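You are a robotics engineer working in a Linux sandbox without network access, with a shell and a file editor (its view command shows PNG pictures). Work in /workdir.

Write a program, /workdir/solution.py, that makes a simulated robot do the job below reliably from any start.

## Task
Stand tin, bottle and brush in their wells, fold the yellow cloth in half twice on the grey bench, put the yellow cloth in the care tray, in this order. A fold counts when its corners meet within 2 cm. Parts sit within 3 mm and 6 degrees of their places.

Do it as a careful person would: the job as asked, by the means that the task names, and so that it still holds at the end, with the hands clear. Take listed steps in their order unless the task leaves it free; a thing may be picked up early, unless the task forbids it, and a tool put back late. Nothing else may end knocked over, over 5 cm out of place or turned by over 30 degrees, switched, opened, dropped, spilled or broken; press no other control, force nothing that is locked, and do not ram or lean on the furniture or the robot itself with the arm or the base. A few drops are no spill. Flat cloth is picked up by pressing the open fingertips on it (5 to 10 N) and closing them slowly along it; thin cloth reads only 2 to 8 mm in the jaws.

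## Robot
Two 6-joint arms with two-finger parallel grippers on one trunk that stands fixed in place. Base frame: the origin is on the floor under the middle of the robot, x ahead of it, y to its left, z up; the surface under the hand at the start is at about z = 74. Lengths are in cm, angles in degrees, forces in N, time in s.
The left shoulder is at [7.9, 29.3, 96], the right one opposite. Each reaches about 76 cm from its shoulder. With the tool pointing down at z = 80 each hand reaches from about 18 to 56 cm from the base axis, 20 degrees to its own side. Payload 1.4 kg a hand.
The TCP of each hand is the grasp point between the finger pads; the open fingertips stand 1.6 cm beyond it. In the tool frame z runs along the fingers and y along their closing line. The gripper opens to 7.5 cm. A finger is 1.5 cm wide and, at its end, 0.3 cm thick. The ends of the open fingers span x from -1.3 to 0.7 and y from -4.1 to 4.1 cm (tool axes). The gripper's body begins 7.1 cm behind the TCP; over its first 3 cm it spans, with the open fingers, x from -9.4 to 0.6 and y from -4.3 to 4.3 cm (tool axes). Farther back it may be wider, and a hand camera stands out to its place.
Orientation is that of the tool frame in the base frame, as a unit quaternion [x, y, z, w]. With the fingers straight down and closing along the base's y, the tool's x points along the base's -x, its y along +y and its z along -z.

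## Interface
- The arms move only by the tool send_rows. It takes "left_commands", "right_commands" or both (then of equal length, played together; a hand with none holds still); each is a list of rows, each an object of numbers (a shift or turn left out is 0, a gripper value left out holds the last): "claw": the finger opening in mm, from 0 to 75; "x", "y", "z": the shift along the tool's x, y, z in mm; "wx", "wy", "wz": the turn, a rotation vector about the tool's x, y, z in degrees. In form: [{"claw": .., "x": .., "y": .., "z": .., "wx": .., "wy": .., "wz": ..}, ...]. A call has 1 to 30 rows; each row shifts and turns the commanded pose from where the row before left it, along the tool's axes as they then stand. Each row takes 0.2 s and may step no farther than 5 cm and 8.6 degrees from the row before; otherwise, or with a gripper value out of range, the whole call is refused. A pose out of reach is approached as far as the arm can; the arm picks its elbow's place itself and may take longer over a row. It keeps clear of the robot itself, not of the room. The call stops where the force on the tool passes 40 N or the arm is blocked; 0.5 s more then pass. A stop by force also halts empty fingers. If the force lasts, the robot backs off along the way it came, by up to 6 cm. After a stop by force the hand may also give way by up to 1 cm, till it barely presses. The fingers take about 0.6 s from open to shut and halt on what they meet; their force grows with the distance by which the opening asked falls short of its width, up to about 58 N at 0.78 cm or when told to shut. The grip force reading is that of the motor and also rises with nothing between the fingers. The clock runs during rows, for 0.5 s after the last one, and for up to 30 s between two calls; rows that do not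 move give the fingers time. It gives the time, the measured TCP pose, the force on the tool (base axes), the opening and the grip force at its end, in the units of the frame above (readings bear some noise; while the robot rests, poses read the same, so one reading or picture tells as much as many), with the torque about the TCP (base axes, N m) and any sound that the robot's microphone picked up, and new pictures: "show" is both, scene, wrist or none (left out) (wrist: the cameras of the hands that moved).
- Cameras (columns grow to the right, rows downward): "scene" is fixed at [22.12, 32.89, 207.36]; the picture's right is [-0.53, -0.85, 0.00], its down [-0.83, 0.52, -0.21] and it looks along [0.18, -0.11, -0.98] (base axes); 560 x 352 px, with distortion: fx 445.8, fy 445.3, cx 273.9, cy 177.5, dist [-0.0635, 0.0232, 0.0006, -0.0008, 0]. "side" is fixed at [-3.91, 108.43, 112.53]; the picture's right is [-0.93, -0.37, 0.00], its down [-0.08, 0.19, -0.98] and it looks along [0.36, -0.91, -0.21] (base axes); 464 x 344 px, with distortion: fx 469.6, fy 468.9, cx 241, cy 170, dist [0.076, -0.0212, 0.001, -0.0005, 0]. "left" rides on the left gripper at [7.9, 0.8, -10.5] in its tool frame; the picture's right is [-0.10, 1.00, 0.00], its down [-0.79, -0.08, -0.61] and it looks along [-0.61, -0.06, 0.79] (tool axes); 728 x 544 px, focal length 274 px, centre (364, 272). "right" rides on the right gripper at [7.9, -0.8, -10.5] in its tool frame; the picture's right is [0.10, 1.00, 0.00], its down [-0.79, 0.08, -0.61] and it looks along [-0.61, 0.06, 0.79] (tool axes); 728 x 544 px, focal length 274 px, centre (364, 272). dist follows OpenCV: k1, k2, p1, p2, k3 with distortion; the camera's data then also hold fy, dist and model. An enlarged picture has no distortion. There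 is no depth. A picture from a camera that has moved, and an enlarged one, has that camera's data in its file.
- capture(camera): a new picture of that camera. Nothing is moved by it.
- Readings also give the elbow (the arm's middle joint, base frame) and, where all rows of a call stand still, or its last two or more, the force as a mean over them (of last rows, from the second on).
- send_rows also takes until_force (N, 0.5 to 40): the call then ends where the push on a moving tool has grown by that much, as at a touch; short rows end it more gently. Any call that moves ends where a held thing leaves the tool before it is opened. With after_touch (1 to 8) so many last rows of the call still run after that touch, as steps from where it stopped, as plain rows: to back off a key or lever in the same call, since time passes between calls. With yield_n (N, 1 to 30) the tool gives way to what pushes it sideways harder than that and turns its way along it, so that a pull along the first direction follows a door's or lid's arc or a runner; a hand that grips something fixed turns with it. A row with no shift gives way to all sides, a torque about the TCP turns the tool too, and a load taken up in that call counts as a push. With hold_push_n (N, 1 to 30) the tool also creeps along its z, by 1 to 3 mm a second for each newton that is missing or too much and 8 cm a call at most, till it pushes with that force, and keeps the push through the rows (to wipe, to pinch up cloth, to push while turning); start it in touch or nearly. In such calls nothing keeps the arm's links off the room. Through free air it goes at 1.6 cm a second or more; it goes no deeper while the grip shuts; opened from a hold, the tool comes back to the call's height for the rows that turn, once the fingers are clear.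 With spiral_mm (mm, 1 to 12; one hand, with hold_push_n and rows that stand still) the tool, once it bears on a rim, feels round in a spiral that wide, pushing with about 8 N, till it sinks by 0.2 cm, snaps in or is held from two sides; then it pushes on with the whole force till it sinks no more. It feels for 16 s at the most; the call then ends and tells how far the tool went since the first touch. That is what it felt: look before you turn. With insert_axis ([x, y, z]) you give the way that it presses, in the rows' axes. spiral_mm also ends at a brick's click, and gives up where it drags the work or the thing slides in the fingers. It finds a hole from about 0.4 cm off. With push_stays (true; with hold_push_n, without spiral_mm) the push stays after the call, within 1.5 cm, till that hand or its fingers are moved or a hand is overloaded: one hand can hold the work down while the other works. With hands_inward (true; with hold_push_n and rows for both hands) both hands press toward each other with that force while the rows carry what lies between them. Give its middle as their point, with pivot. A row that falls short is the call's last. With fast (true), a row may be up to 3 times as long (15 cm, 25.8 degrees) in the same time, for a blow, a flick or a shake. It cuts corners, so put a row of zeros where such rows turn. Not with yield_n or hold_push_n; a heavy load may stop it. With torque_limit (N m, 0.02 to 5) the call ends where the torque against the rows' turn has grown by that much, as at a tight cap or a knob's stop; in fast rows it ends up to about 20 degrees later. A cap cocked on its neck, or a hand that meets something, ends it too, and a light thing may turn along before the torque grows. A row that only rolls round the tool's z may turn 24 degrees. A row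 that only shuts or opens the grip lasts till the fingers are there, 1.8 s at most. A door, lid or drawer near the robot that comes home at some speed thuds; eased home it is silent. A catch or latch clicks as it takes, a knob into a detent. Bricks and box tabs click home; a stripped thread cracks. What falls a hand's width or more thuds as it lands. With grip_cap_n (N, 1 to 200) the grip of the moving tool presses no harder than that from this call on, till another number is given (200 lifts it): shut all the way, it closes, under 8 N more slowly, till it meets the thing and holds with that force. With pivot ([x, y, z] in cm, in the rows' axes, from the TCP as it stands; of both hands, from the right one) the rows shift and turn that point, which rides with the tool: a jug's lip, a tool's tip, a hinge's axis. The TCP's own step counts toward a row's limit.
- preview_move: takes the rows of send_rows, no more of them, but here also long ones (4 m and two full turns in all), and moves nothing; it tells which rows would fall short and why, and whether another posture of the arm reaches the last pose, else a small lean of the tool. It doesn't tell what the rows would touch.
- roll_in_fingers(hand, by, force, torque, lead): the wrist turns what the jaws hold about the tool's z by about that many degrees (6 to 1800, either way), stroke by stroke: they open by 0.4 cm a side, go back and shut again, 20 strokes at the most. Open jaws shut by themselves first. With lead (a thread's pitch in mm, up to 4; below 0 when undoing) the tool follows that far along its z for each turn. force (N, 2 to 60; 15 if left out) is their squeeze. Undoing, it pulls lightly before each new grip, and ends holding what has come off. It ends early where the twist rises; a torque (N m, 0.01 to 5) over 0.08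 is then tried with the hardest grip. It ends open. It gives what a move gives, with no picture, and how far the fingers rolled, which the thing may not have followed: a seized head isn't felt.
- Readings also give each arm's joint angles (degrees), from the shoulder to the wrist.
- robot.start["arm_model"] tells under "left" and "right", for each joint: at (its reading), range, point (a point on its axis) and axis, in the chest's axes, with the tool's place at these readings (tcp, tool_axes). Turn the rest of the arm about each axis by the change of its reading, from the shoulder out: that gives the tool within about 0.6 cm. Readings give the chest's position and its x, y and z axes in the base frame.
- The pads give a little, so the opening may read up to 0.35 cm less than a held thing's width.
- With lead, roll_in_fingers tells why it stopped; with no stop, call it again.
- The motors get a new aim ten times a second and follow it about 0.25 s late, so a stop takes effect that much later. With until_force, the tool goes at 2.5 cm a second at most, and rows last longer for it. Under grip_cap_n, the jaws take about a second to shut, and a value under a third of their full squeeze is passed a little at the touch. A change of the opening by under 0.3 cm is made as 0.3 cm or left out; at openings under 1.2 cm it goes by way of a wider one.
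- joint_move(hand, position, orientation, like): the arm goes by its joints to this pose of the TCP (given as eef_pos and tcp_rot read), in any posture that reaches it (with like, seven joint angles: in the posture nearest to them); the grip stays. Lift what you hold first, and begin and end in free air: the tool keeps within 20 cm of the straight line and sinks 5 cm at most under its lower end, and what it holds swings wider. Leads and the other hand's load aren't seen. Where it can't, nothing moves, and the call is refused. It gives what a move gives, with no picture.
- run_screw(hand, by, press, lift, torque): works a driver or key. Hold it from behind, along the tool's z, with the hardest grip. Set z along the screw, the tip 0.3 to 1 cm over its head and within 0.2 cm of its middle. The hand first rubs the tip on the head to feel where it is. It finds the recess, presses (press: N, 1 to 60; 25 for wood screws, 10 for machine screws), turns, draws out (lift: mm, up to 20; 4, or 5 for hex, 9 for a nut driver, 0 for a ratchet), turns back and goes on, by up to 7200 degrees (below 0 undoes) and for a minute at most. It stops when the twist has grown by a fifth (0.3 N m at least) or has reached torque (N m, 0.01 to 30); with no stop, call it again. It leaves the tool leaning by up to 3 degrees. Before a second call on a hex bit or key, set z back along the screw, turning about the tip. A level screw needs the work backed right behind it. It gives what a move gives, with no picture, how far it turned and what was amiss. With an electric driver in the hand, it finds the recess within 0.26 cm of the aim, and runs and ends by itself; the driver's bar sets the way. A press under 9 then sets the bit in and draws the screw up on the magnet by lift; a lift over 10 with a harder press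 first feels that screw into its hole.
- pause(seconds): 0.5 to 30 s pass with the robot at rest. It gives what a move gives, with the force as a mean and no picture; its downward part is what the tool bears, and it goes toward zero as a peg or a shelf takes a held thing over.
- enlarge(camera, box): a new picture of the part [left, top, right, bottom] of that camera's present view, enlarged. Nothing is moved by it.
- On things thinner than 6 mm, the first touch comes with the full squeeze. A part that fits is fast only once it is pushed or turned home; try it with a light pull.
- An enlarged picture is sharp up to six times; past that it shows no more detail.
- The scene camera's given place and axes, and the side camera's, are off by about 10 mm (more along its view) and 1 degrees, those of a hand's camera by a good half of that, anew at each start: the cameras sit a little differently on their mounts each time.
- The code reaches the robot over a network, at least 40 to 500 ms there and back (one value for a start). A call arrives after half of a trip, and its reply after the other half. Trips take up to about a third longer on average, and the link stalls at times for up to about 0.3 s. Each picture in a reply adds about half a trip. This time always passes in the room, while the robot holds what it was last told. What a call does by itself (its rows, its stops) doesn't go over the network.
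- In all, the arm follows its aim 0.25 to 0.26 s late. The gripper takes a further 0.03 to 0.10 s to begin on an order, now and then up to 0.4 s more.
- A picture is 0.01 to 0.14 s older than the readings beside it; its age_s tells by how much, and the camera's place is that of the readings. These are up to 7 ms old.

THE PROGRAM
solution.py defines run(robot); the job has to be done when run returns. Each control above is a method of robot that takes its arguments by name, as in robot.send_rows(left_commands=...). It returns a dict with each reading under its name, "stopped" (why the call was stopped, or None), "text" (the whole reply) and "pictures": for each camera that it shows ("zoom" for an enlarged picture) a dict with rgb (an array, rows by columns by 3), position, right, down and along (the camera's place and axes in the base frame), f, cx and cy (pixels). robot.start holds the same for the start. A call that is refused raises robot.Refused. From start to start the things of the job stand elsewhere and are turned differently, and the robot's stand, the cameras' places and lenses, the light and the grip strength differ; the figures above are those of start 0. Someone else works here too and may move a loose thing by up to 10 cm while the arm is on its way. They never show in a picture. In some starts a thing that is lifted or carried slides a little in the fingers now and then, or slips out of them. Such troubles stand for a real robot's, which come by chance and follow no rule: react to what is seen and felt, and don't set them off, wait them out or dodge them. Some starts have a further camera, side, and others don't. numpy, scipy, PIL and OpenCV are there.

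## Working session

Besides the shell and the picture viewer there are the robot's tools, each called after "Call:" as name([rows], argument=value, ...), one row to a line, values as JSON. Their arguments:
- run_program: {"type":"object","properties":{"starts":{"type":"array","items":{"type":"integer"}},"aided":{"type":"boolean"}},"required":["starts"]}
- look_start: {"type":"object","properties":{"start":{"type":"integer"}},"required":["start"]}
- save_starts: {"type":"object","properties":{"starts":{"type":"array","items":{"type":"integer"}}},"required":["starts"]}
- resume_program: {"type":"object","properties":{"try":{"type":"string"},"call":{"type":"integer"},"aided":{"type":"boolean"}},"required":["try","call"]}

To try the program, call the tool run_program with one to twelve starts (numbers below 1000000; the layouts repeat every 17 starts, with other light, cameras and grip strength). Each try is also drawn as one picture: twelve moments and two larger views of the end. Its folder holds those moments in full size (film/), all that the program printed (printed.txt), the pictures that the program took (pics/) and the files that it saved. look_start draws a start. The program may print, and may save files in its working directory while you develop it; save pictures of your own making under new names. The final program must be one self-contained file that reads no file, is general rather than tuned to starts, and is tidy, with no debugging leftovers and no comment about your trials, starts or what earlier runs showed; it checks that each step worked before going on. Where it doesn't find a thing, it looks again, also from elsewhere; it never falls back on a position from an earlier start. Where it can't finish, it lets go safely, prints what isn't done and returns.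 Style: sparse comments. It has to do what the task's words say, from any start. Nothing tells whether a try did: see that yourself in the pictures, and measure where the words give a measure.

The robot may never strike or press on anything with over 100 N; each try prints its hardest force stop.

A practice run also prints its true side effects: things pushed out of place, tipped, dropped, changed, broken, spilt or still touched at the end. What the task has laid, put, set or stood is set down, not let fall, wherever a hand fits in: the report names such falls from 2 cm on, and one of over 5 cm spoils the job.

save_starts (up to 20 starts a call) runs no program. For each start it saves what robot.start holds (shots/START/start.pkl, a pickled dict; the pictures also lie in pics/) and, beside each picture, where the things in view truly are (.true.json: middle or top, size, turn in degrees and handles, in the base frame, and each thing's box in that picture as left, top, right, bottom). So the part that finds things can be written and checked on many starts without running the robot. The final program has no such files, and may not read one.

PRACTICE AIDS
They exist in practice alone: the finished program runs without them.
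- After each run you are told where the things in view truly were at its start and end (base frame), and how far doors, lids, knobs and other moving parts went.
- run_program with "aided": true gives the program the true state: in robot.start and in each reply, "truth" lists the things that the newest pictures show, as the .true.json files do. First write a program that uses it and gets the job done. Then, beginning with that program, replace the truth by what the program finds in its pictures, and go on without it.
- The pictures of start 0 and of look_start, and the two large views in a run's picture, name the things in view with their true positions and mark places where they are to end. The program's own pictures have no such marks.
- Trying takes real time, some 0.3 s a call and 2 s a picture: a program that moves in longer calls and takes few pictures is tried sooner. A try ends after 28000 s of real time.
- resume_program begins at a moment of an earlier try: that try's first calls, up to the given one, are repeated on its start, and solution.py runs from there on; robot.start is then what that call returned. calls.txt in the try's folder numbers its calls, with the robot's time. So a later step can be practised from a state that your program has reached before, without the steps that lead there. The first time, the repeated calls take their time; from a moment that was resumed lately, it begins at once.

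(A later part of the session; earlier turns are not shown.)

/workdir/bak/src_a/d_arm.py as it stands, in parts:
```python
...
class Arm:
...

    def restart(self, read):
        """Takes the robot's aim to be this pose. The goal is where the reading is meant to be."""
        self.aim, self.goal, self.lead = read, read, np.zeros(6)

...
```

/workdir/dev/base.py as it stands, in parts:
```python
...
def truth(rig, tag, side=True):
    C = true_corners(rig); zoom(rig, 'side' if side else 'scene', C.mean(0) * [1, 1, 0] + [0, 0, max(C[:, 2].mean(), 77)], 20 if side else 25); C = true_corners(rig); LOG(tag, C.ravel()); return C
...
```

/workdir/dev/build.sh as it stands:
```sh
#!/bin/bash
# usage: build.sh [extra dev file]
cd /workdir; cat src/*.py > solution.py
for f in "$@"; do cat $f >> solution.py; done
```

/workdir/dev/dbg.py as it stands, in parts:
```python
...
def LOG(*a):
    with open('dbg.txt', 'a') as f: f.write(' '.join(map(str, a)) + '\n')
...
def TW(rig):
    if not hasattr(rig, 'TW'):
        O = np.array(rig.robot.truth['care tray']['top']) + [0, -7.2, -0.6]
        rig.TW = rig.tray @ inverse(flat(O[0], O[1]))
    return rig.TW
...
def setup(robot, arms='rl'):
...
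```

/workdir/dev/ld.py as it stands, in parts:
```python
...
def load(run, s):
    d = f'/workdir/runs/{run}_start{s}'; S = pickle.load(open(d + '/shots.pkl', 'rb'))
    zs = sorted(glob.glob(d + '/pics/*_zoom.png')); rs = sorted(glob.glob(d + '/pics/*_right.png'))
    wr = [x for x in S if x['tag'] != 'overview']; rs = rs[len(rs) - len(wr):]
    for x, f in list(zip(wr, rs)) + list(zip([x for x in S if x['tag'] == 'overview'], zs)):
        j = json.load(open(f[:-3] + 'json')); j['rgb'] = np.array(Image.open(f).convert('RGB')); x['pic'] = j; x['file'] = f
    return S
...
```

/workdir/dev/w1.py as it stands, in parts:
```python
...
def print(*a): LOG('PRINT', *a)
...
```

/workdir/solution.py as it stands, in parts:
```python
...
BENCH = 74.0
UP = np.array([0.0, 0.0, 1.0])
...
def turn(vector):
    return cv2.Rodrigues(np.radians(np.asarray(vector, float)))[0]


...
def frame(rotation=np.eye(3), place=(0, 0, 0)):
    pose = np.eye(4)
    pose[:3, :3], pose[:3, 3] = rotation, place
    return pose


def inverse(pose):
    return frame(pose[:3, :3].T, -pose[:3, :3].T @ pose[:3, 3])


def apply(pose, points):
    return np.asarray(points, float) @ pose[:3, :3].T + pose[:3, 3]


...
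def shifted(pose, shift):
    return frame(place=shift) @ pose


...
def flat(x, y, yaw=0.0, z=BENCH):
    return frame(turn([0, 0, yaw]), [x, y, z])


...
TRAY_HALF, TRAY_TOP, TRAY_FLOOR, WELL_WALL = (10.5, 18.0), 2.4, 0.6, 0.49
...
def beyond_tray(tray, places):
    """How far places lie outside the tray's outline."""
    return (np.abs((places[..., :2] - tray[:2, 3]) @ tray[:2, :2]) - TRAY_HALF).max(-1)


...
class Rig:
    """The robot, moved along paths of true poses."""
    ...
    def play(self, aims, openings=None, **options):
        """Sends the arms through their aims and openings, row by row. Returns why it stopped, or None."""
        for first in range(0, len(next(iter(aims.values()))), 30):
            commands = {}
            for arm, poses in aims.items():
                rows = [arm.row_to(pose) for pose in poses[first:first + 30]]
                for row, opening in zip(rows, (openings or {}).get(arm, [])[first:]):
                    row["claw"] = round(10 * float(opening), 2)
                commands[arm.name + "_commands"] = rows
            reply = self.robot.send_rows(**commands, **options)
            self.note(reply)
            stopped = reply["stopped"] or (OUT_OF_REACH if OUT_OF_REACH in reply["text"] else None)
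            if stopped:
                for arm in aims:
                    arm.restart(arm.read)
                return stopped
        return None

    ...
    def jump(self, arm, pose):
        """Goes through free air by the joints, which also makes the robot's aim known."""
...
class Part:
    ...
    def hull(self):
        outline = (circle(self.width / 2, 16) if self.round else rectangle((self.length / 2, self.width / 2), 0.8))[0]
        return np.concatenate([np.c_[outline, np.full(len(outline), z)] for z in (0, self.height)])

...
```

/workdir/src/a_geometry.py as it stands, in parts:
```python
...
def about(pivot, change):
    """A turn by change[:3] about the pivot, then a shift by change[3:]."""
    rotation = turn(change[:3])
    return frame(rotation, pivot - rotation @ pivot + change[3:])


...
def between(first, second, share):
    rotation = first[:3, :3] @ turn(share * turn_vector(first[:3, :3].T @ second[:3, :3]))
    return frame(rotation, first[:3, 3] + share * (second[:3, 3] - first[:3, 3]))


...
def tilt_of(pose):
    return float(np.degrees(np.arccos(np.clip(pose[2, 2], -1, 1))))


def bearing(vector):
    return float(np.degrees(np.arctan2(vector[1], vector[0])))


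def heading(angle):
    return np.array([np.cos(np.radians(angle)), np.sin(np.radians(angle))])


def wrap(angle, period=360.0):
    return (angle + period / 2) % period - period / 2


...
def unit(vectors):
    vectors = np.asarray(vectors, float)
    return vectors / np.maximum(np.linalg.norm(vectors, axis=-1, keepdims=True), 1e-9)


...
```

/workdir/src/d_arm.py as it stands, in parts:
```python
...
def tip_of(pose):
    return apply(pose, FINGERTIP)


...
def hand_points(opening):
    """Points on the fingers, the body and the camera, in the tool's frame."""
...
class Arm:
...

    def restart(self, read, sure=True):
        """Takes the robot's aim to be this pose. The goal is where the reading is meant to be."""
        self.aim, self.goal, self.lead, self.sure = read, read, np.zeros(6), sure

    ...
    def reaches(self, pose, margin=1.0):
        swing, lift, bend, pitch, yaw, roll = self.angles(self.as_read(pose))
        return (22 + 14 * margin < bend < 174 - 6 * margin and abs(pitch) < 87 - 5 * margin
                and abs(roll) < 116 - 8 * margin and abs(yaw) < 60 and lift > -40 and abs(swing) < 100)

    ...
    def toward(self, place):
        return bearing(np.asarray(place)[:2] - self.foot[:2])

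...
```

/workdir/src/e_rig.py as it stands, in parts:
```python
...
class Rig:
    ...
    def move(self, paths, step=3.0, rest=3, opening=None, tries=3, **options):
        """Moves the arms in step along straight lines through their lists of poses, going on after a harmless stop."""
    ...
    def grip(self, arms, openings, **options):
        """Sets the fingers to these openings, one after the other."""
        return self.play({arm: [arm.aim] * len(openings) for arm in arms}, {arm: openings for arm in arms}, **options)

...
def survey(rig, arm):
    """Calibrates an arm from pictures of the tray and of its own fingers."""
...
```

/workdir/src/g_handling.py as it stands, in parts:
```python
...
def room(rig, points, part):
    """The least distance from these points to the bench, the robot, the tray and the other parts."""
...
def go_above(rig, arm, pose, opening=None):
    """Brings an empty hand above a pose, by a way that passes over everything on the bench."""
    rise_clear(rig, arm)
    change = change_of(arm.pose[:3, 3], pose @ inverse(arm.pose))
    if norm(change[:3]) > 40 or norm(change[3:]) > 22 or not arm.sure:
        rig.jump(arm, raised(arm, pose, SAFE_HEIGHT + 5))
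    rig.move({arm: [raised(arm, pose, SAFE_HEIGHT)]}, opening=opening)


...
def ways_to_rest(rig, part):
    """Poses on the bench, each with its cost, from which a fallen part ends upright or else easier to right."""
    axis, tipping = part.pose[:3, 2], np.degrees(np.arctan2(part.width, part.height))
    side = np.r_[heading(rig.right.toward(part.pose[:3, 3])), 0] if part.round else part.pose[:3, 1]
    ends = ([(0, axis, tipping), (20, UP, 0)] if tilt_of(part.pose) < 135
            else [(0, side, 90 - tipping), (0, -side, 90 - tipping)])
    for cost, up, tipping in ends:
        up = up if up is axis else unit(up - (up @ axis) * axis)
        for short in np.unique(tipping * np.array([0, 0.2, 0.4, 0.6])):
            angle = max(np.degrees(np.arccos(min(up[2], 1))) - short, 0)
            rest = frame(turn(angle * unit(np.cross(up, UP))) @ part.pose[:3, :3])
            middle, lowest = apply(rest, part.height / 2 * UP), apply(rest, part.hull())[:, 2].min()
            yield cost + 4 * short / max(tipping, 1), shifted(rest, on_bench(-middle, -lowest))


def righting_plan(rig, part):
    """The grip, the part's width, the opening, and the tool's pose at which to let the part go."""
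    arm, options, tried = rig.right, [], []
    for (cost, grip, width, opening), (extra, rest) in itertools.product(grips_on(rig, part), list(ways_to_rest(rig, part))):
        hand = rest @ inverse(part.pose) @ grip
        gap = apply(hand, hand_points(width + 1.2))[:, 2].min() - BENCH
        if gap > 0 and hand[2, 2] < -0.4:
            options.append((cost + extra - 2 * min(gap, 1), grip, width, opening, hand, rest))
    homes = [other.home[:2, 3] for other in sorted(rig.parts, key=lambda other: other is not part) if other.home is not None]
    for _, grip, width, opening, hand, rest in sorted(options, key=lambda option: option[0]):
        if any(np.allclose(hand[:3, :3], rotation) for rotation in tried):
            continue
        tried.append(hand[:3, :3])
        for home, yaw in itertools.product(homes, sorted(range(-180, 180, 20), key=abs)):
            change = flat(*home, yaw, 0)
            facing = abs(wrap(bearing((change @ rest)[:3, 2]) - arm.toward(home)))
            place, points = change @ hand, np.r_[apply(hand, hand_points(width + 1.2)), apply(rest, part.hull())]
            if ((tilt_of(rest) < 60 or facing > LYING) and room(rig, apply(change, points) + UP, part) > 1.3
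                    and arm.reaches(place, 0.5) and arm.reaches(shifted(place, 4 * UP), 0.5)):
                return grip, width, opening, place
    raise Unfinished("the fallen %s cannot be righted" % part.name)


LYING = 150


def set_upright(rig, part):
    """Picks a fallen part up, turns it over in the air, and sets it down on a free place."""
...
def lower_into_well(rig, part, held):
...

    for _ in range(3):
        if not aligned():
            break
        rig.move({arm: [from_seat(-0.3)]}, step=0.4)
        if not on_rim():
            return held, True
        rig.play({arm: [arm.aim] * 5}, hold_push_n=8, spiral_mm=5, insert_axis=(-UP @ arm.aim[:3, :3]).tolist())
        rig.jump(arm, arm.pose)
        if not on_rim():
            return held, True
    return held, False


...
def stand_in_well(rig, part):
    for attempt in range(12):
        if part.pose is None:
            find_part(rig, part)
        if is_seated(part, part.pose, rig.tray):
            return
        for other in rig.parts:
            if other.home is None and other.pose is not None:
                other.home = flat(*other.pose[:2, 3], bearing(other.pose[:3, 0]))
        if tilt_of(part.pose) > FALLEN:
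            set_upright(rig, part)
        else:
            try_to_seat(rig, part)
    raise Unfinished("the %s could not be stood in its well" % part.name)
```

```bash
cd /workdir; python3 - <<'E'
def sub(f,a,b,n=1):
    s=open(f).read(); assert a in s,(f,a); open(f,'w').write(s.replace(a,b) if n==0 else s.replace(a,b,n))
sub('src/d_arm.py','def restart(self, read, sure=True):','def restart(self, read):')
sub('src/d_arm.py','self.aim, self.goal, self.lead, self.sure = read, read, np.zeros(6), sure','self.aim, self.goal, self.lead = read, read, np.zeros(6)')
sub('src/g_handling.py',' > 22 or not arm.sure:',' > 22:')
sub('src/g_handling.py','''        rig.jump(arm, arm.pose)
        if not on_rim''','''        arm.restart(arm.read)
        rig.jump(arm, arm.pose)
        if not on_rim''')
sub('src/g_handling.py','''            if other.home is None and other.pose is not None:
''','''            if other.pose is not None and (other.home is None or beyond_tray(rig.tray, other.pose[:3, 3]) > 5):
''')
E
dev/build.sh; head -20 dev/f1.py; cat > dev/r1.py <<'E'
import sys,pickle,json,time,glob
sys.path.insert(0,'/workdir')
exec(open('/workdir/solution.py').read())
NAMES = dict(tin='green wax tin', bottle='leather cream bottle', brush='wooden polishing brush')
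class R: pass
def make(s):
    r=R(); r.start=pickle.load(open('/workdir/shots/%d/start.pkl'%s,'rb')); rig=Rig(r)
    T={}
    for f in glob.glob('/workdir/shots/%d/pics/*.true.json'%s):
        d=json.load(open(f))
        for t in (d if isinstance(d,list) else d.get('things',d.get('truth'))): T[t['name']]=t
    rig.tray=flat(T['care tray']['top'][0],T['care tray']['top'][1]-7.2)
    for p in rig.parts:
        t=T.get(NAMES[p.name])
        if t: p.home=p.pose=flat(*t['centre'][:2],t['yaw']+90)
    return rig
def lying(rig,p,place,yaw,tilt):
    pose=frame(turn([0,0,yaw])@turn([tilt,0,0])); m=apply(pose,p.height/2*UP); pose=shifted(pose,np.r_[place,0]-m*[1,1,0])
    return shifted(pose,(BENCH+TRAY_FLOOR*(beyond_tray(rig.tray,np.array(place))<0)*(1+1.3*(place[1]<rig.tray[1,3]-2))-apply(pose,p.hull())[:,2].min())*UP)
if __name__=='__main__':
  k=int(sys.argv[1]); tilt=float(sys.argv[2]); LYING=150
  for s in (13,0,1,16):
    rig=make(s); p=rig.parts[k]
    if p.home is None: p.home=flat(rig.tray[0,3]-18,rig.tray[1,3])
    for o in rig.parts[:k]: o.pose=rig.tray@o.seat
    for name,place in (('home',p.home[:2,3]),('tray',(rig.tray@p.seat)[:2,3]+[0,1.5*(k==1)])):
        out=[]; t0=time.time()
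        for a in range(0,360,30):
            p.pose=lying(rig,p,place,a+90+rig.right.toward(place),tilt)
            try:
                g,w,o,pl=righting_plan(rig,p); q=pl@inverse(g)@p.pose
                out.append('%d:%.0f/%.0f>%.0f'%(a,tilt_of(q),180-tilt_of(g),180-tilt_of(pl)))
            except Unfinished: out.append('%d:--'%a)
        print(s,name,np.round(place),' '.join(out),'%.1fs'%((time.time()-t0)/12),flush=True)
E
nproc; for k in 0 1 2; do (OMP_NUM_THREADS=1 timeout 400 python3 dev/r1.py $k 90 > /tmp/r$k.txt 2>&1 &) ; done; sleep 100; tail -n 20 /tmp/r[012].txt
```

```text
import sys,pickle,glob,time; sys.path.insert(0,'/workdir')
from solution import *
np.set_printoptions(precision=2,suppress=True,linewidth=200)
NAMES = dict(tin='green wax tin', bottle='leather cream bottle', brush='wooden polishing brush')
def shots(d):
    S=[x for x in pickle.load(open(d+'/shots.pkl','rb')) if x['tag']=='right']; fs=sorted(glob.glob(d+'/pics/*_right.png'))[-len(S):]
    for x,f in zip(S,fs): x['f']=f
    return S
def view_of(x):
    v=View(dict(rgb=cv2.imread(x['f'])[...,::-1],f=274,cx=364,cy=272),x['cam'])
    for b in hand_blocks(x['opening']): v.hide(b,x['tool'])
    return v
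def centre(x,p): return apply(x['TW'],x['truth'][NAMES[p.name]]['centre'])
if __name__=='__main__':
    P={p.name:p for p in make_parts()}; print([len(p.skin) for p in P.values()])
    for s,name,ks in ((20,'bottle',(14,15,17,18)),(21,'brush',(29,30,32,33)),(41,'tin',(10,11,12,13,14)),(33,'bottle',(26,27,29,30))):
        S=shots(f'runs/028_start{s}'); p=P[name]; c=centre(S[ks[0]],p); V=[view_of(S[k]) for k in ks]
        print(s,name,S[ks[0]]['truth'][NAMES[name]]['tilt'])
        for vs in [V[:1],V[:2],V[1:3],V[2:4],V]:
            t=time.time(); r=p.search_fallen(vs,c+np.random.default_rng(1).uniform(-2,2,(50,3))*[1,1,0.3],S[ks[0]]['tray'])
2
==> /tmp/r0.txt <==
13 home [ 23. -10.] 0:27/22>41 30:13/38>39 60:27/30>43 90:90/15>15 120:90/15>15 150:90/15>15 180:27/30>43 210:13/38>39 240:13/38>39 270:13/38>39 300:13/38>39 330:13/38>39 0.4s
13 tray [ 48. -30.] 0:40/8>42 30:40/8>42 60:40/8>42 90:13/38>39 120:13/38>39 150:13/38>39 180:13/38>39 210:13/37>39 240:13/38>39 270:13/38>39 300:40/8>42 330:40/8>42 0.6s
0 home [28.  1.] 0:27/15>48 30:27/15>48 60:13/30>47 90:27/15>48 120:27/15>48 150:13/37>39 180:13/45>32 210:13/38>39 240:13/30>47 270:13/30>47 300:13/30>47 330:27/15>48 0.4s
0 tray [ 53. -25.] 0:40/8>57 30:40/0>50 60:40/0>50 90:13/30>47 120:13/30>47 150:13/45>32 180:13/45>32 210:13/45>32 240:0/45>45 270:13/30>47 300:40/0>50 330:40/0>50 0.3s
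1 home [39. -9.] 0:27/15>48 30:27/15>48 60:13/30>47 90:13/30>47 120:13/30>47 150:13/38>39 180:13/37>39 210:13/38>39 240:13/30>47 270:13/30>47 300:13/30>47 330:27/15>48 0.4s
1 tray [ 63. -35.] 0:-- 30:-- 60:40/41>54 90:13/36>48 120:0/45>45 150:13/37>39 180:13/38>39 210:13/38>39 240:0/45>45 270:13/36>48 300:40/41>54 330:-- 0.3s
16 home [ 40. -14.] 0:27/15>48 30:27/15>48 60:13/30>47 90:13/30>47 120:13/30>47 150:13/38>39 180:13/38>39 210:13/38>39 240:13/30>47 270:13/30>47 300:13/30>47 330:27/15>48 0.4s
16 tray [ 63. -40.] 0:-- 30:-- 60:40/41>54 90:0/48>45 120:0/45>45 150:13/37>39 180:13/38>39 210:13/37>39 240:13/30>47 270:0/48>45 300:40/41>54 330:-- 0.4s

==> /tmp/r1.txt <==
13 home [ 28. -33.] 0:5/30>55 30:5/30>55 60:5/36>55 90:10/30>50 120:5/30>55 150:5/38>47 180:10/30>50 210:5/37>47 240:0/38>53 270:0/38>53 300:0/42>52 330:0/42>52 0.5s
13 tray [ 38. -32.] 0:15/22>52 30:5/30>55 60:0/38>53 90:0/37>53 120:0/45>45 150:0/45>45 180:0/45>45 210:0/45>45 240:0/45>45 270:0/37>52 300:0/38>52 330:5/30>55 0.6s
0 home [ 30. -25.] 0:0/38>52 30:5/30>55 60:5/30>55 90:10/30>50 120:5/38>47 150:0/45>45 180:0/38>52 210:0/45>45 240:0/37>52 270:0/38>52 300:0/42>52 330:5/30>55 0.4s
0 tray [ 44. -27.] 0:15/15>60 30:15/30>53 60:5/30>55 90:0/38>52 120:0/45>45 150:0/45>45 180:0/45>45 210:0/45>45 240:0/45>45 270:0/38>52 300:5/30>55 330:15/15>60 0.4s
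1 home [ 38. -39.] 0:15/22>52 30:10/22>57 60:5/30>55 90:5/37>47 120:0/45>45 150:0/45>45 180:0/45>45 210:0/45>45 240:0/38>52 270:0/38>52 300:0/37>53 330:15/22>52 0.4s
1 tray [ 54. -37.] 0:-- 30:-- 60:15/30>53 90:0/45>45 120:0/45>45 150:0/45>45 180:0/45>45 210:0/45>45 240:0/45>45 270:0/45>45 300:15/30>53 330:-- 0.4s
16 home [ 42. -39.] 0:15/15>60 30:15/22>52 60:5/30>55 90:5/38>47 120:5/38>47 150:0/45>45 180:0/45>45 210:0/45>45 240:0/38>52 270:0/38>52 300:5/30>55 330:10/22>57 0.4s
16 tray [ 54. -42.] 0:-- 30:-- 60:15/30>53 90:0/45>45 120:0/45>45 150:0/45>45 180:0/45>45 210:0/45>45 240:0/45>45 270:0/45>45 300:15/30>53 330:-- 0.4s

==> /tmp/r2.txt <==
13 home [ 26. -22.] 0:29/0>61 30:29/0>61 60:29/0>61 90:29/0>61 120:29/0>61 150:29/0>61 180:29/0>61 210:29/0>61 240:90/0>0 270:90/0>0 300:90/0>0 330:29/0>61 0.2s
13 tray [ 38. -27.] 0:29/0>61 30:29/8>61 60:29/0>61 90:29/0>61 120:29/0>61 150:29/0>61 180:29/0>61 210:29/0>61 240:90/0>0 270:90/0>0 300:90/0>0 330:29/0>61 0.2s
0 home [ 29. -17.] 0:29/0>61 30:29/0>61 60:29/0>61 90:29/0>61 120:29/0>61 150:29/0>61 180:29/0>61 210:29/0>61 240:29/0>61 270:29/0>61 300:29/0>61 330:29/0>61 0.2s
0 tray [ 44. -22.] 0:29/0>61 30:29/8>61 60:29/0>61 90:29/0>61 120:29/0>61 150:29/0>61 180:29/0>61 210:29/8>61 240:29/0>61 270:29/0>61 300:29/0>61 330:29/0>61 0.2s
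1 home [ 40. -30.] 0:29/0>61 30:29/0>61 60:29/0>61 90:29/0>61 120:29/0>61 150:29/0>61 180:29/0>61 210:29/0>61 240:29/0>61 270:29/0>61 300:29/0>61 330:29/0>61 0.1s
1 tray [ 54. -32.] 0:29/0>61 30:29/8>61 60:29/8>61 90:29/0>61 120:29/0>61 150:29/0>61 180:29/0>61 210:29/8>61 240:29/8>61 270:29/0>61 300:29/0>61 330:29/0>61 0.1s
16 home [ 40. -29.] 0:29/0>61 30:29/0>61 60:29/0>61 90:29/0>61 120:29/0>61 150:29/0>61 180:29/0>61 210:29/0>61 240:29/0>61 270:29/0>61 300:29/0>61 330:29/0>61 0.1s
16 tray [ 54. -37.] 0:29/0>61 30:29/8>61 60:29/8>61 90:29/8>61 120:29/0>61 150:29/0>61 180:29/0>61 210:29/8>61 240:29/8>61 270:29/8>61 300:29/0>61 330:29/0>61 0.1s
```

```bash
cd /workdir; python3 - <<'E'
def sub(f,a,b,n=1):
    s=open(f).read(); assert a in s,(f,a); open(f,'w').write(s.replace(a,b) if n==0 else s.replace(a,b,n))
sub('src/g_handling.py','''        for home, yaw in itertools.product(homes, sorted(range(-180, 180, 20), key=abs)):
            change = flat(*home, yaw, 0)
            facing = abs(wrap(bearing((change @ rest)[:3, 2]) - arm.toward(home)))
            place, points = change @ hand, np.r_[apply(hand, hand_points(width + 1.2)), apply(rest, part.hull())]
            if ((tilt_of(rest) < 60 or facing > LYING) and room(rig, apply(change, points) + UP, part) > 1.3
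                    and arm.reaches(place, 0.5) and arm.reaches(shifted(place, 4 * UP), 0.5)):
                return grip, width, opening, place
''','''        points = np.r_[apply(hand, hand_points(width + 1.2)), apply(rest, part.hull())]
        for home, yaw in itertools.product(homes, sorted(range(-160, 180, 20), key=abs)):
            # What stays lying is easiest to right with its top toward the shoulder.
            change = flat(*home, yaw + (tilt_of(rest) > 60) * (arm.toward(home) + 180 - bearing(rest[:3, 2])), 0)
            if (room(rig, apply(change, points) + UP, part) > 1.3
                    and all(arm.reaches(shifted(change @ hand, z * UP), 0.5) for z in (0, 4))):
                return grip, width, opening, change @ hand
''')
sub('src/g_handling.py','''LYING = 150


''','')
sub('dev/r1.py',"out.append('%d:%.0f/%.0f>%.0f'%(a,tilt_of(q),180-tilt_of(g),180-tilt_of(pl)))","""out.append('%d:%.0f'%(a,tilt_of(q)))
                if tilt_of(q)>60:
                    p.pose=lying(rig,p,apply(q,p.height/2*UP)[:2],bearing(q[:3,2])+90,90); g,w,o,pl=righting_plan(rig,p); out[-1]+='>%.0f'%tilt_of(pl@inverse(g)@p.pose)""")
E
dev/build.sh; for k in 0 1 2; do (OMP_NUM_THREADS=1 timeout 400 python3 dev/r1.py $k 90 > /tmp/r$k.txt 2>&1; OMP_NUM_THREADS=1 timeout 60 python3 dev/r1.py $k 178 >> /tmp/r$k.txt 2>&1 ) & done; wait; tail -n 20 /tmp/r[012].txt | cut -c1-170
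```

```text
==> /tmp/r0.txt <==
13 home [ 23. -10.] 0:27 30:13 60:27 90:90>27 120:90>27 150:90>27 180:27 210:13 240:13 270:13 300:13 330:13 0.5s
13 tray [ 48. -30.] 0:40 30:40 60:40 90:13 120:13 150:13 180:13 210:13 240:13 270:13 300:40 330:40 0.6s
0 home [28.  1.] 0:27 30:27 60:13 90:27 120:27 150:13 180:13 210:13 240:13 270:13 300:13 330:27 0.6s
0 tray [ 53. -25.] 0:40 30:40 60:40 90:13 120:13 150:13 180:13 210:13 240:0 270:13 300:40 330:40 0.5s
1 home [39. -9.] 0:27 30:27 60:13 90:13 120:13 150:13 180:13 210:13 240:13 270:13 300:13 330:27 0.5s
1 tray [ 63. -35.] 0:90>13 30:90>13 60:40 90:13 120:0 150:13 180:13 210:13 240:0 270:13 300:40 330:90>13 0.4s
16 home [ 40. -14.] 0:27 30:27 60:13 90:13 120:13 150:13 180:13 210:13 240:13 270:13 300:13 330:27 0.4s
16 tray [ 63. -40.] 0:90>13 30:90>13 60:40 90:0 120:0 150:13 180:13 210:13 240:13 270:0 300:40 330:90>13 0.4s
13 home [ 23. -10.] 0:95>27 30:99>27 60:99>27 90:99>27 120:99>27 150:99>27 180:99>27 210:99>27 240:99>27 270:99>27 300:99>27 330:95>27 0.9s
13 tray [ 48. -30.] 0:90>90 30:95>13 60:95>13 90:90>13 120:90>13 150:90>13 180:90>13 210:90>13 240:90>13 270:90>13 300:95>13 330:95>13 1.0s
0 home [28.  1.] 0:95>13 30:95>27 60:95>27 90:90>13 120:90>13 150:90>13 180:90>13 210:90>13 240:90>13 270:95>27 300:95>27 330:95>27 1.1s
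0 tray [ 53. -25.] 0:95>27 30:95>13 60:95>13 90:90>13 120:90>13 150:90>13 180:90>13 210:90>13 240:90>13 270:95>27 300:95>13 330:95>13 1.1s

==> /tmp/r1.txt <==
13 home [ 28. -33.] 0:5 30:5 60:5 90:10 120:5 150:5 180:10 210:5 240:0 270:0 300:0 330:0 0.5s
13 tray [ 38. -32.] 0:15 30:5 60:0 90:0 120:0 150:0 180:0 210:0 240:0 270:0 300:0 330:5 0.6s
0 home [ 30. -25.] 0:0 30:5 60:5 90:10 120:5 150:0 180:0 210:0 240:0 270:0 300:0 330:5 0.6s
0 tray [ 44. -27.] 0:15 30:15 60:5 90:0 120:0 150:0 180:0 210:0 240:0 270:0 300:5 330:15 0.6s
1 home [ 38. -39.] 0:15 30:10 60:5 90:5 120:0 150:0 180:0 210:0 240:0 270:0 300:0 330:15 0.4s
1 tray [ 54. -37.] 0:90>5 30:90>5 60:15 90:0 120:0 150:0 180:0 210:0 240:0 270:0 300:15 330:90>5 0.4s
16 home [ 42. -39.] 0:15 30:15 60:5 90:5 120:5 150:0 180:0 210:0 240:0 270:0 300:5 330:10 0.4s
16 tray [ 54. -42.] 0:90>0 30:90>0 60:15 90:0 120:0 150:0 180:0 210:0 240:0 270:0 300:15 330:90>0 0.4s
13 home [ 28. -33.] 0:103>15 30:103>15 60:103>15 90:103>15 120:103>15 150:103>15 180:103>15 210:103>15 240:103>15 270:103>15 300:103>0 330:103>15 1.1s
13 tray [ 38. -32.] 0:103>15 30:103>15 60:103>15 90:103>15 120:103>15 150:103>15 180:103>15 210:103>15 240:103>15 270:103>15 300:103>15 330:103>15 1.2s
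0 home [ 30. -25.] 0:103>0 30:103>0 60:103>5 90:103>5 120:103>5 150:103>5 180:103>5 210:103>5 240:103>5 270:103>0 300:103>5 330:103>0 1.2s
0 tray [ 44. -27.] 0:103>5 30:103>5 60:103>5 90:103>5 120:103>5 150:103>5 180:103>5 210:103>5 240:103>5 270:103>0 300:103>5 330:103>5 1.1s

==> /tmp/r2.txt <==
13 home [ 26. -22.] 0:29 30:29 60:90>29 90:29 120:29 150:29 180:29 210:29 240:90>29 270:90>29 300:90>29 330:29 0.2s
13 tray [ 38. -27.] 0:29 30:29 60:29 90:90>29 120:29 150:29 180:29 210:29 240:90>29 270:90>29 300:90>29 330:29 0.2s
0 home [ 29. -17.] 0:29 30:29 60:29 90:29 120:29 150:29 180:29 210:29 240:29 270:29 300:29 330:29 0.2s
0 tray [ 44. -22.] 0:29 30:29 60:29 90:29 120:29 150:29 180:29 210:29 240:29 270:29 300:29 330:29 0.2s
1 home [ 40. -30.] 0:29 30:29 60:29 90:29 120:29 150:29 180:29 210:29 240:29 270:29 300:29 330:29 0.1s
1 tray [ 54. -32.] 0:29 30:29 60:29 90:29 120:29 150:29 180:29 210:29 240:29 270:29 300:29 330:29 0.1s
16 home [ 40. -29.] 0:29 30:29 60:29 90:29 120:29 150:29 180:29 210:29 240:29 270:29 300:29 330:29 0.2s
16 tray [ 54. -37.] 0:29 30:29 60:29 90:29 120:29 150:29 180:29 210:29 240:29 270:29 300:29 330:29 0.1s
13 home [ 26. -22.] 0:-- 30:-- 60:-- 90:-- 120:-- 150:-- 180:-- 210:-- 240:-- 270:-- 300:-- 330:-- 0.1s
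13 tray [ 38. -27.] 0:-- 30:-- 60:-- 90:-- 120:-- 150:-- 180:-- 210:-- 240:-- 270:-- 300:-- 330:-- 0.1s
0 home [ 29. -17.] 0:-- 30:-- 60:-- 90:-- 120:-- 150:-- 180:-- 210:-- 240:-- 270:-- 300:-- 330:-- 0.2s
0 tray [ 44. -22.] 0:-- 30:-- 60:-- 90:-- 120:-- 150:-- 180:-- 210:-- 240:-- 270:-- 300:-- 330:-- 0.1s
1 home [ 40. -30.] 0:-- 30:-- 60:-- 90:-- 120:-- 150:-- 180:-- 210:-- 240:-- 270:-- 300:-- 330:-- 0.1s
1 tray [ 54. -32.] 0:-- 30:-- 60:-- 90:-- 120:-- 150:-- 180:-- 210:-- 240:-- 270:-- 300:-- 330:-- 0.1s
16 home [ 40. -29.] 0:-- 30:-- 60:-- 90:-- 120:-- 150:-- 180:-- 210:-- 240:-- 270:-- 300:-- 330:-- 0.1s
16 tray [ 54. -37.] 0:-- 30:-- 60:-- 90:-- 120:-- 150:-- 180:-- 210:-- 240:-- 270:-- 300:-- 330:-- 0.1s
```

```bash
cd /workdir; python3 - <<'E'
def sub(f,a,b,n=1):
    s=open(f).read(); assert a in s,(f,a); open(f,'w').write(s.replace(a,b) if n==0 else s.replace(a,b,n))
sub('src/g_handling.py','''    axis, tipping = part.pose[:3, 2], np.degrees(np.arctan2(part.width, part.height))
    side = np.r_[heading(rig.right.toward(part.pose[:3, 3])), 0] if part.round else part.pose[:3, 1]
    ends = ([(0, axis, tipping), (20, UP, 0)] if tilt_of(part.pose) < 135
            else [(0, side, 90 - tipping), (0, -side, 90 - tipping)])
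    for cost, up, tipping in ends:
        up = up if up is axis else unit(up - (up @ axis) * axis)
''','''    along, _, axis = part.pose[:3, :3].T
    if tilt_of(part.pose) < 135:
        ends = [(0, axis, bearing([part.height, part.width])), (20, unit(UP - axis[2] * axis), 0)]
    else:
        along = unit(np.cross(axis, np.r_[heading(rig.right.toward(part.pose[:3, 3]) + 90), 0])) if part.round else along
        ends = [(0, side * along, bearing([part.length, part.height])) for side in (-1, 1)]
    for cost, up, tipping in ends:
''')
E
cat > dev/p3.py <<'E'
NAMES = dict(tin='green wax tin', bottle='leather cream bottle', brush='wooden polishing brush')
SHOTS = []; RIG = []
def r1(a): return np.round(np.asarray(a, float), 1).ravel().tolist()
def true_mid(rig, p):
    t = rig.robot.truth[NAMES[p.name]]; return apply(TW(rig), t['centre']), t.get('tilt') or 0
def true_tray(rig):
    t = rig.robot.truth['care tray']; return TW(rig) @ flat(*t['top'][:2], t['yaw'] + 90) @ flat(0, -7.2, 0, 0)
_look = Rig.look
def _look2(rig, arm):
    view = _look(rig, arm); T = TW(rig)
    SHOTS.append(dict(n=rig.robot.n, tag=arm.name, cam=view.pose, tool=arm.pose, read=arm.read, opening=arm.opening, tray=rig.tray, TW=T, truth=dict(rig.robot.truth)))
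    _pk.dump(SHOTS, open('shots.pkl', 'wb')); return view
Rig.look = _look2
def traced(name, show=lambda *a: ''):
    f = globals()[name]
    def g(*a, **k):
        r = f(*a, **k); LOG(name.upper(), show(r, *a)); return r
    globals()[name] = g
def _err(rig, p, pose):
    c, tilt = true_mid(rig, p); at = r1(apply(inverse(rig.tray), c))
    return '%s at %s t%.0f ' % (p.name, at, tilt) + ('None' if pose is None else 'err %s t%.0f' % (r1(apply(pose, p.height / 2 * UP) - c), tilt_of(pose)))
traced('inspect', lambda r, rig, p, *a: _err(rig, p, r))
traced('find_part', lambda r, rig, p, *a: _err(rig, p, p.pose))
traced('righting_plan', lambda r, rig, p: 'lean %.0f>%.0f open %.1f rest %.0f at %s' % (180 - tilt_of(r[0]), 180 - tilt_of(r[3]), r[2] - r[1], tilt_of(r[3] @ inverse(r[0]) @ p.pose), r1(tip_of(r[3]))))
traced('put_back', lambda r, rig, p, *a: p.name)
traced('pick_up', lambda r, rig, p, *a: '%s %s w %.2f' % (p.name, r is not None, rig.right.opening))
traced('lower_into_well', lambda r, rig, p, *a: '%s %s' % (p.name, r[1]))
traced('try_to_seat', lambda r, rig, p, *a: _err(rig, p, p.pose))
_carry = carry
DROPPED = set()
def carry(rig, part, held, goals):
    if part.name in DROPPED: return _carry(rig, part, held, goals)
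    DROPPED.add(part.name); arm = rig.right
    rng = np.random.default_rng(int(abs(sum(rig.robot.start['left_eef_pos'])) * 1000) + len(DROPPED))
    share = rng.choice([0.3, 0.6, 0.8, 0.9, 1.0]) if part.name != 'tin' else rng.uniform(0.55, 1.0)
    pose = shifted(between(part.pose, goals[-1], share), np.r_[rng.uniform(-1.5, 1.5, 2), 0])
    if part.name == 'brush': pose = goals[-1] @ flat(0, 0, rng.uniform(-20, 20), 0); pose = shifted(pose, [-(1 - share) * 22, rng.uniform(0, 2), 0])
    if not _carry(rig, part, held, [pose]): return False
    angle = dict(tin=rng.uniform(0, 25), bottle=rng.uniform(20, 40), brush=rng.uniform(20, 55))[part.name]
    m = apply(arm.pose @ held, part.height / 2 * UP)
    for k in range(30):
        axis = np.r_[heading(rng.uniform(0, 360)), 0] if part.round else pose[:3, 0] * rng.choice([-1, 1])
        goal = about(m, np.r_[angle * axis, 0, 0, 0]) @ arm.pose
        if arm.reaches(goal, 0.5) and room(rig, apply(goal, hand_points(part.width + 2)), part) > 0.5: rig.move({arm: [goal]}); break
        angle *= 0.97
    rig.grip([arm], [part.width + 2] * 4); LOG('DROP', part.name, 'angle %.0f' % angle)
    rig.move({arm: [shifted(arm.pose, 2 * UP)]})
    return False
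_su = set_upright
def set_upright(rig, part):
    save_state(rig, 'up%d' % rig.robot.n); _su(rig, part)
def save_state(*a, **k): pass
@guarded
def run(robot):
    rig = setup(robot, ''); survey(rig, rig.right)
    for p in rig.parts: stand_in_well(rig, p)
    LOG('DONE', [(r1(apply(inverse(true_tray(rig) @ p.seat), true_mid(rig, p)[0]) - p.height / 2 * UP), true_mid(rig, p)[1]) for p in rig.parts], r1((true_tray(rig) - rig.TW @ flat(*(np.array([t for t in robot.start['truth'] if t['name'] == 'care tray'][0]['top'][:2]) + [0, -7.2])))[:2, 3]))
E
cat > dev/p3sum.sh <<'E'
#!/bin/bash
for d in $(ls -d runs/$1_start* | sort -t t -k3 -n); do echo "== ${d#*start}"; grep -E '^(DONE|UNF|DROP|INSPECT|RIGHTING|PUT_BACK|PICK_UP.*False|LOWER.*False$|[A-Za-z]*Error)|spiral|left the tool|force on' $d/dbg.txt | sed -E 's/.*spiral.*/spiral/; s/.*t=([0-9.]*) real.*left the tool.*/SLIP/;  s/.*force on.*/FORCE/; s/[][(),]//g; s/ +/ /g; s/RIGHTING_PLAN/PLAN/; s/INSPECT [a-z]* /I /; s/DROP ([a-z]*).*/\n\1/' | cut -c1-110 | tr '\n' '|' | sed 's/||/\n/g'; echo; done
E
chmod +x dev/p3sum.sh; dev/build.sh; timeout 25 python3 dev/r1.py 2 178 | cut -c1-170;  dev/build.sh dev/dbg.py dev/p3.py; python3 -c "import solution"
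```

```text
13 home [ 26. -22.] 0:90>90 30:90>90 60:90>90 90:90>90 120:90>90 150:90>90 180:90>90 210:90>90 240:90>90 270:90>90 300:93>90 330:90>90 0.2s
13 tray [ 38. -27.] 0:90>90 30:90>90 60:90>90 90:90>90 120:93>90 150:90>90 180:90>90 210:90>90 240:90>90 270:90>90 300:93>90 330:90>90 0.2s
0 home [ 29. -17.] 0:90>29 30:90>29 60:90>29 90:90>29 120:90>29 150:90>29 180:90>29 210:90>29 240:90>29 270:90>29 300:90>29 330:90>29 0.2s
0 tray [ 44. -22.] 0:90>29 30:90>29 60:90>29 90:90>29 120:100>29 150:90>29 180:90>29 210:90>29 240:90>29 270:90>29 300:100>29 330:90>29 0.2s
1 home [ 40. -30.] 0:90>29 30:90>29 60:90>29 90:90>29 120:90>29 150:90>29 180:90>29 210:90>29 240:90>29 270:90>29 300:90>29 330:90>29 0.2s
1 tray [ 54. -32.] 0:90>29 30:90>29 60:90>29 90:90>29 120:90>29 150:90>29 180:90>29 210:90>29 240:90>29 270:90>29 300:90>29 330:93>29 0.1s
16 home [ 40. -29.] 0:90>29 30:90>29 60:90>29 90:90>29 120:90>29 150:90>29 180:90>29 210:90>29 240:90>29 270:90>29 300:90>29 330:90>29 0.2s
16 tray [ 54. -37.] 0:90>29 30:90>29 60:90>29 90:90>29 120:90>29 150:93>29 180:90>29 210:90>29 240:90>29 270:90>29 300:90>29 330:93>29 0.2s
```

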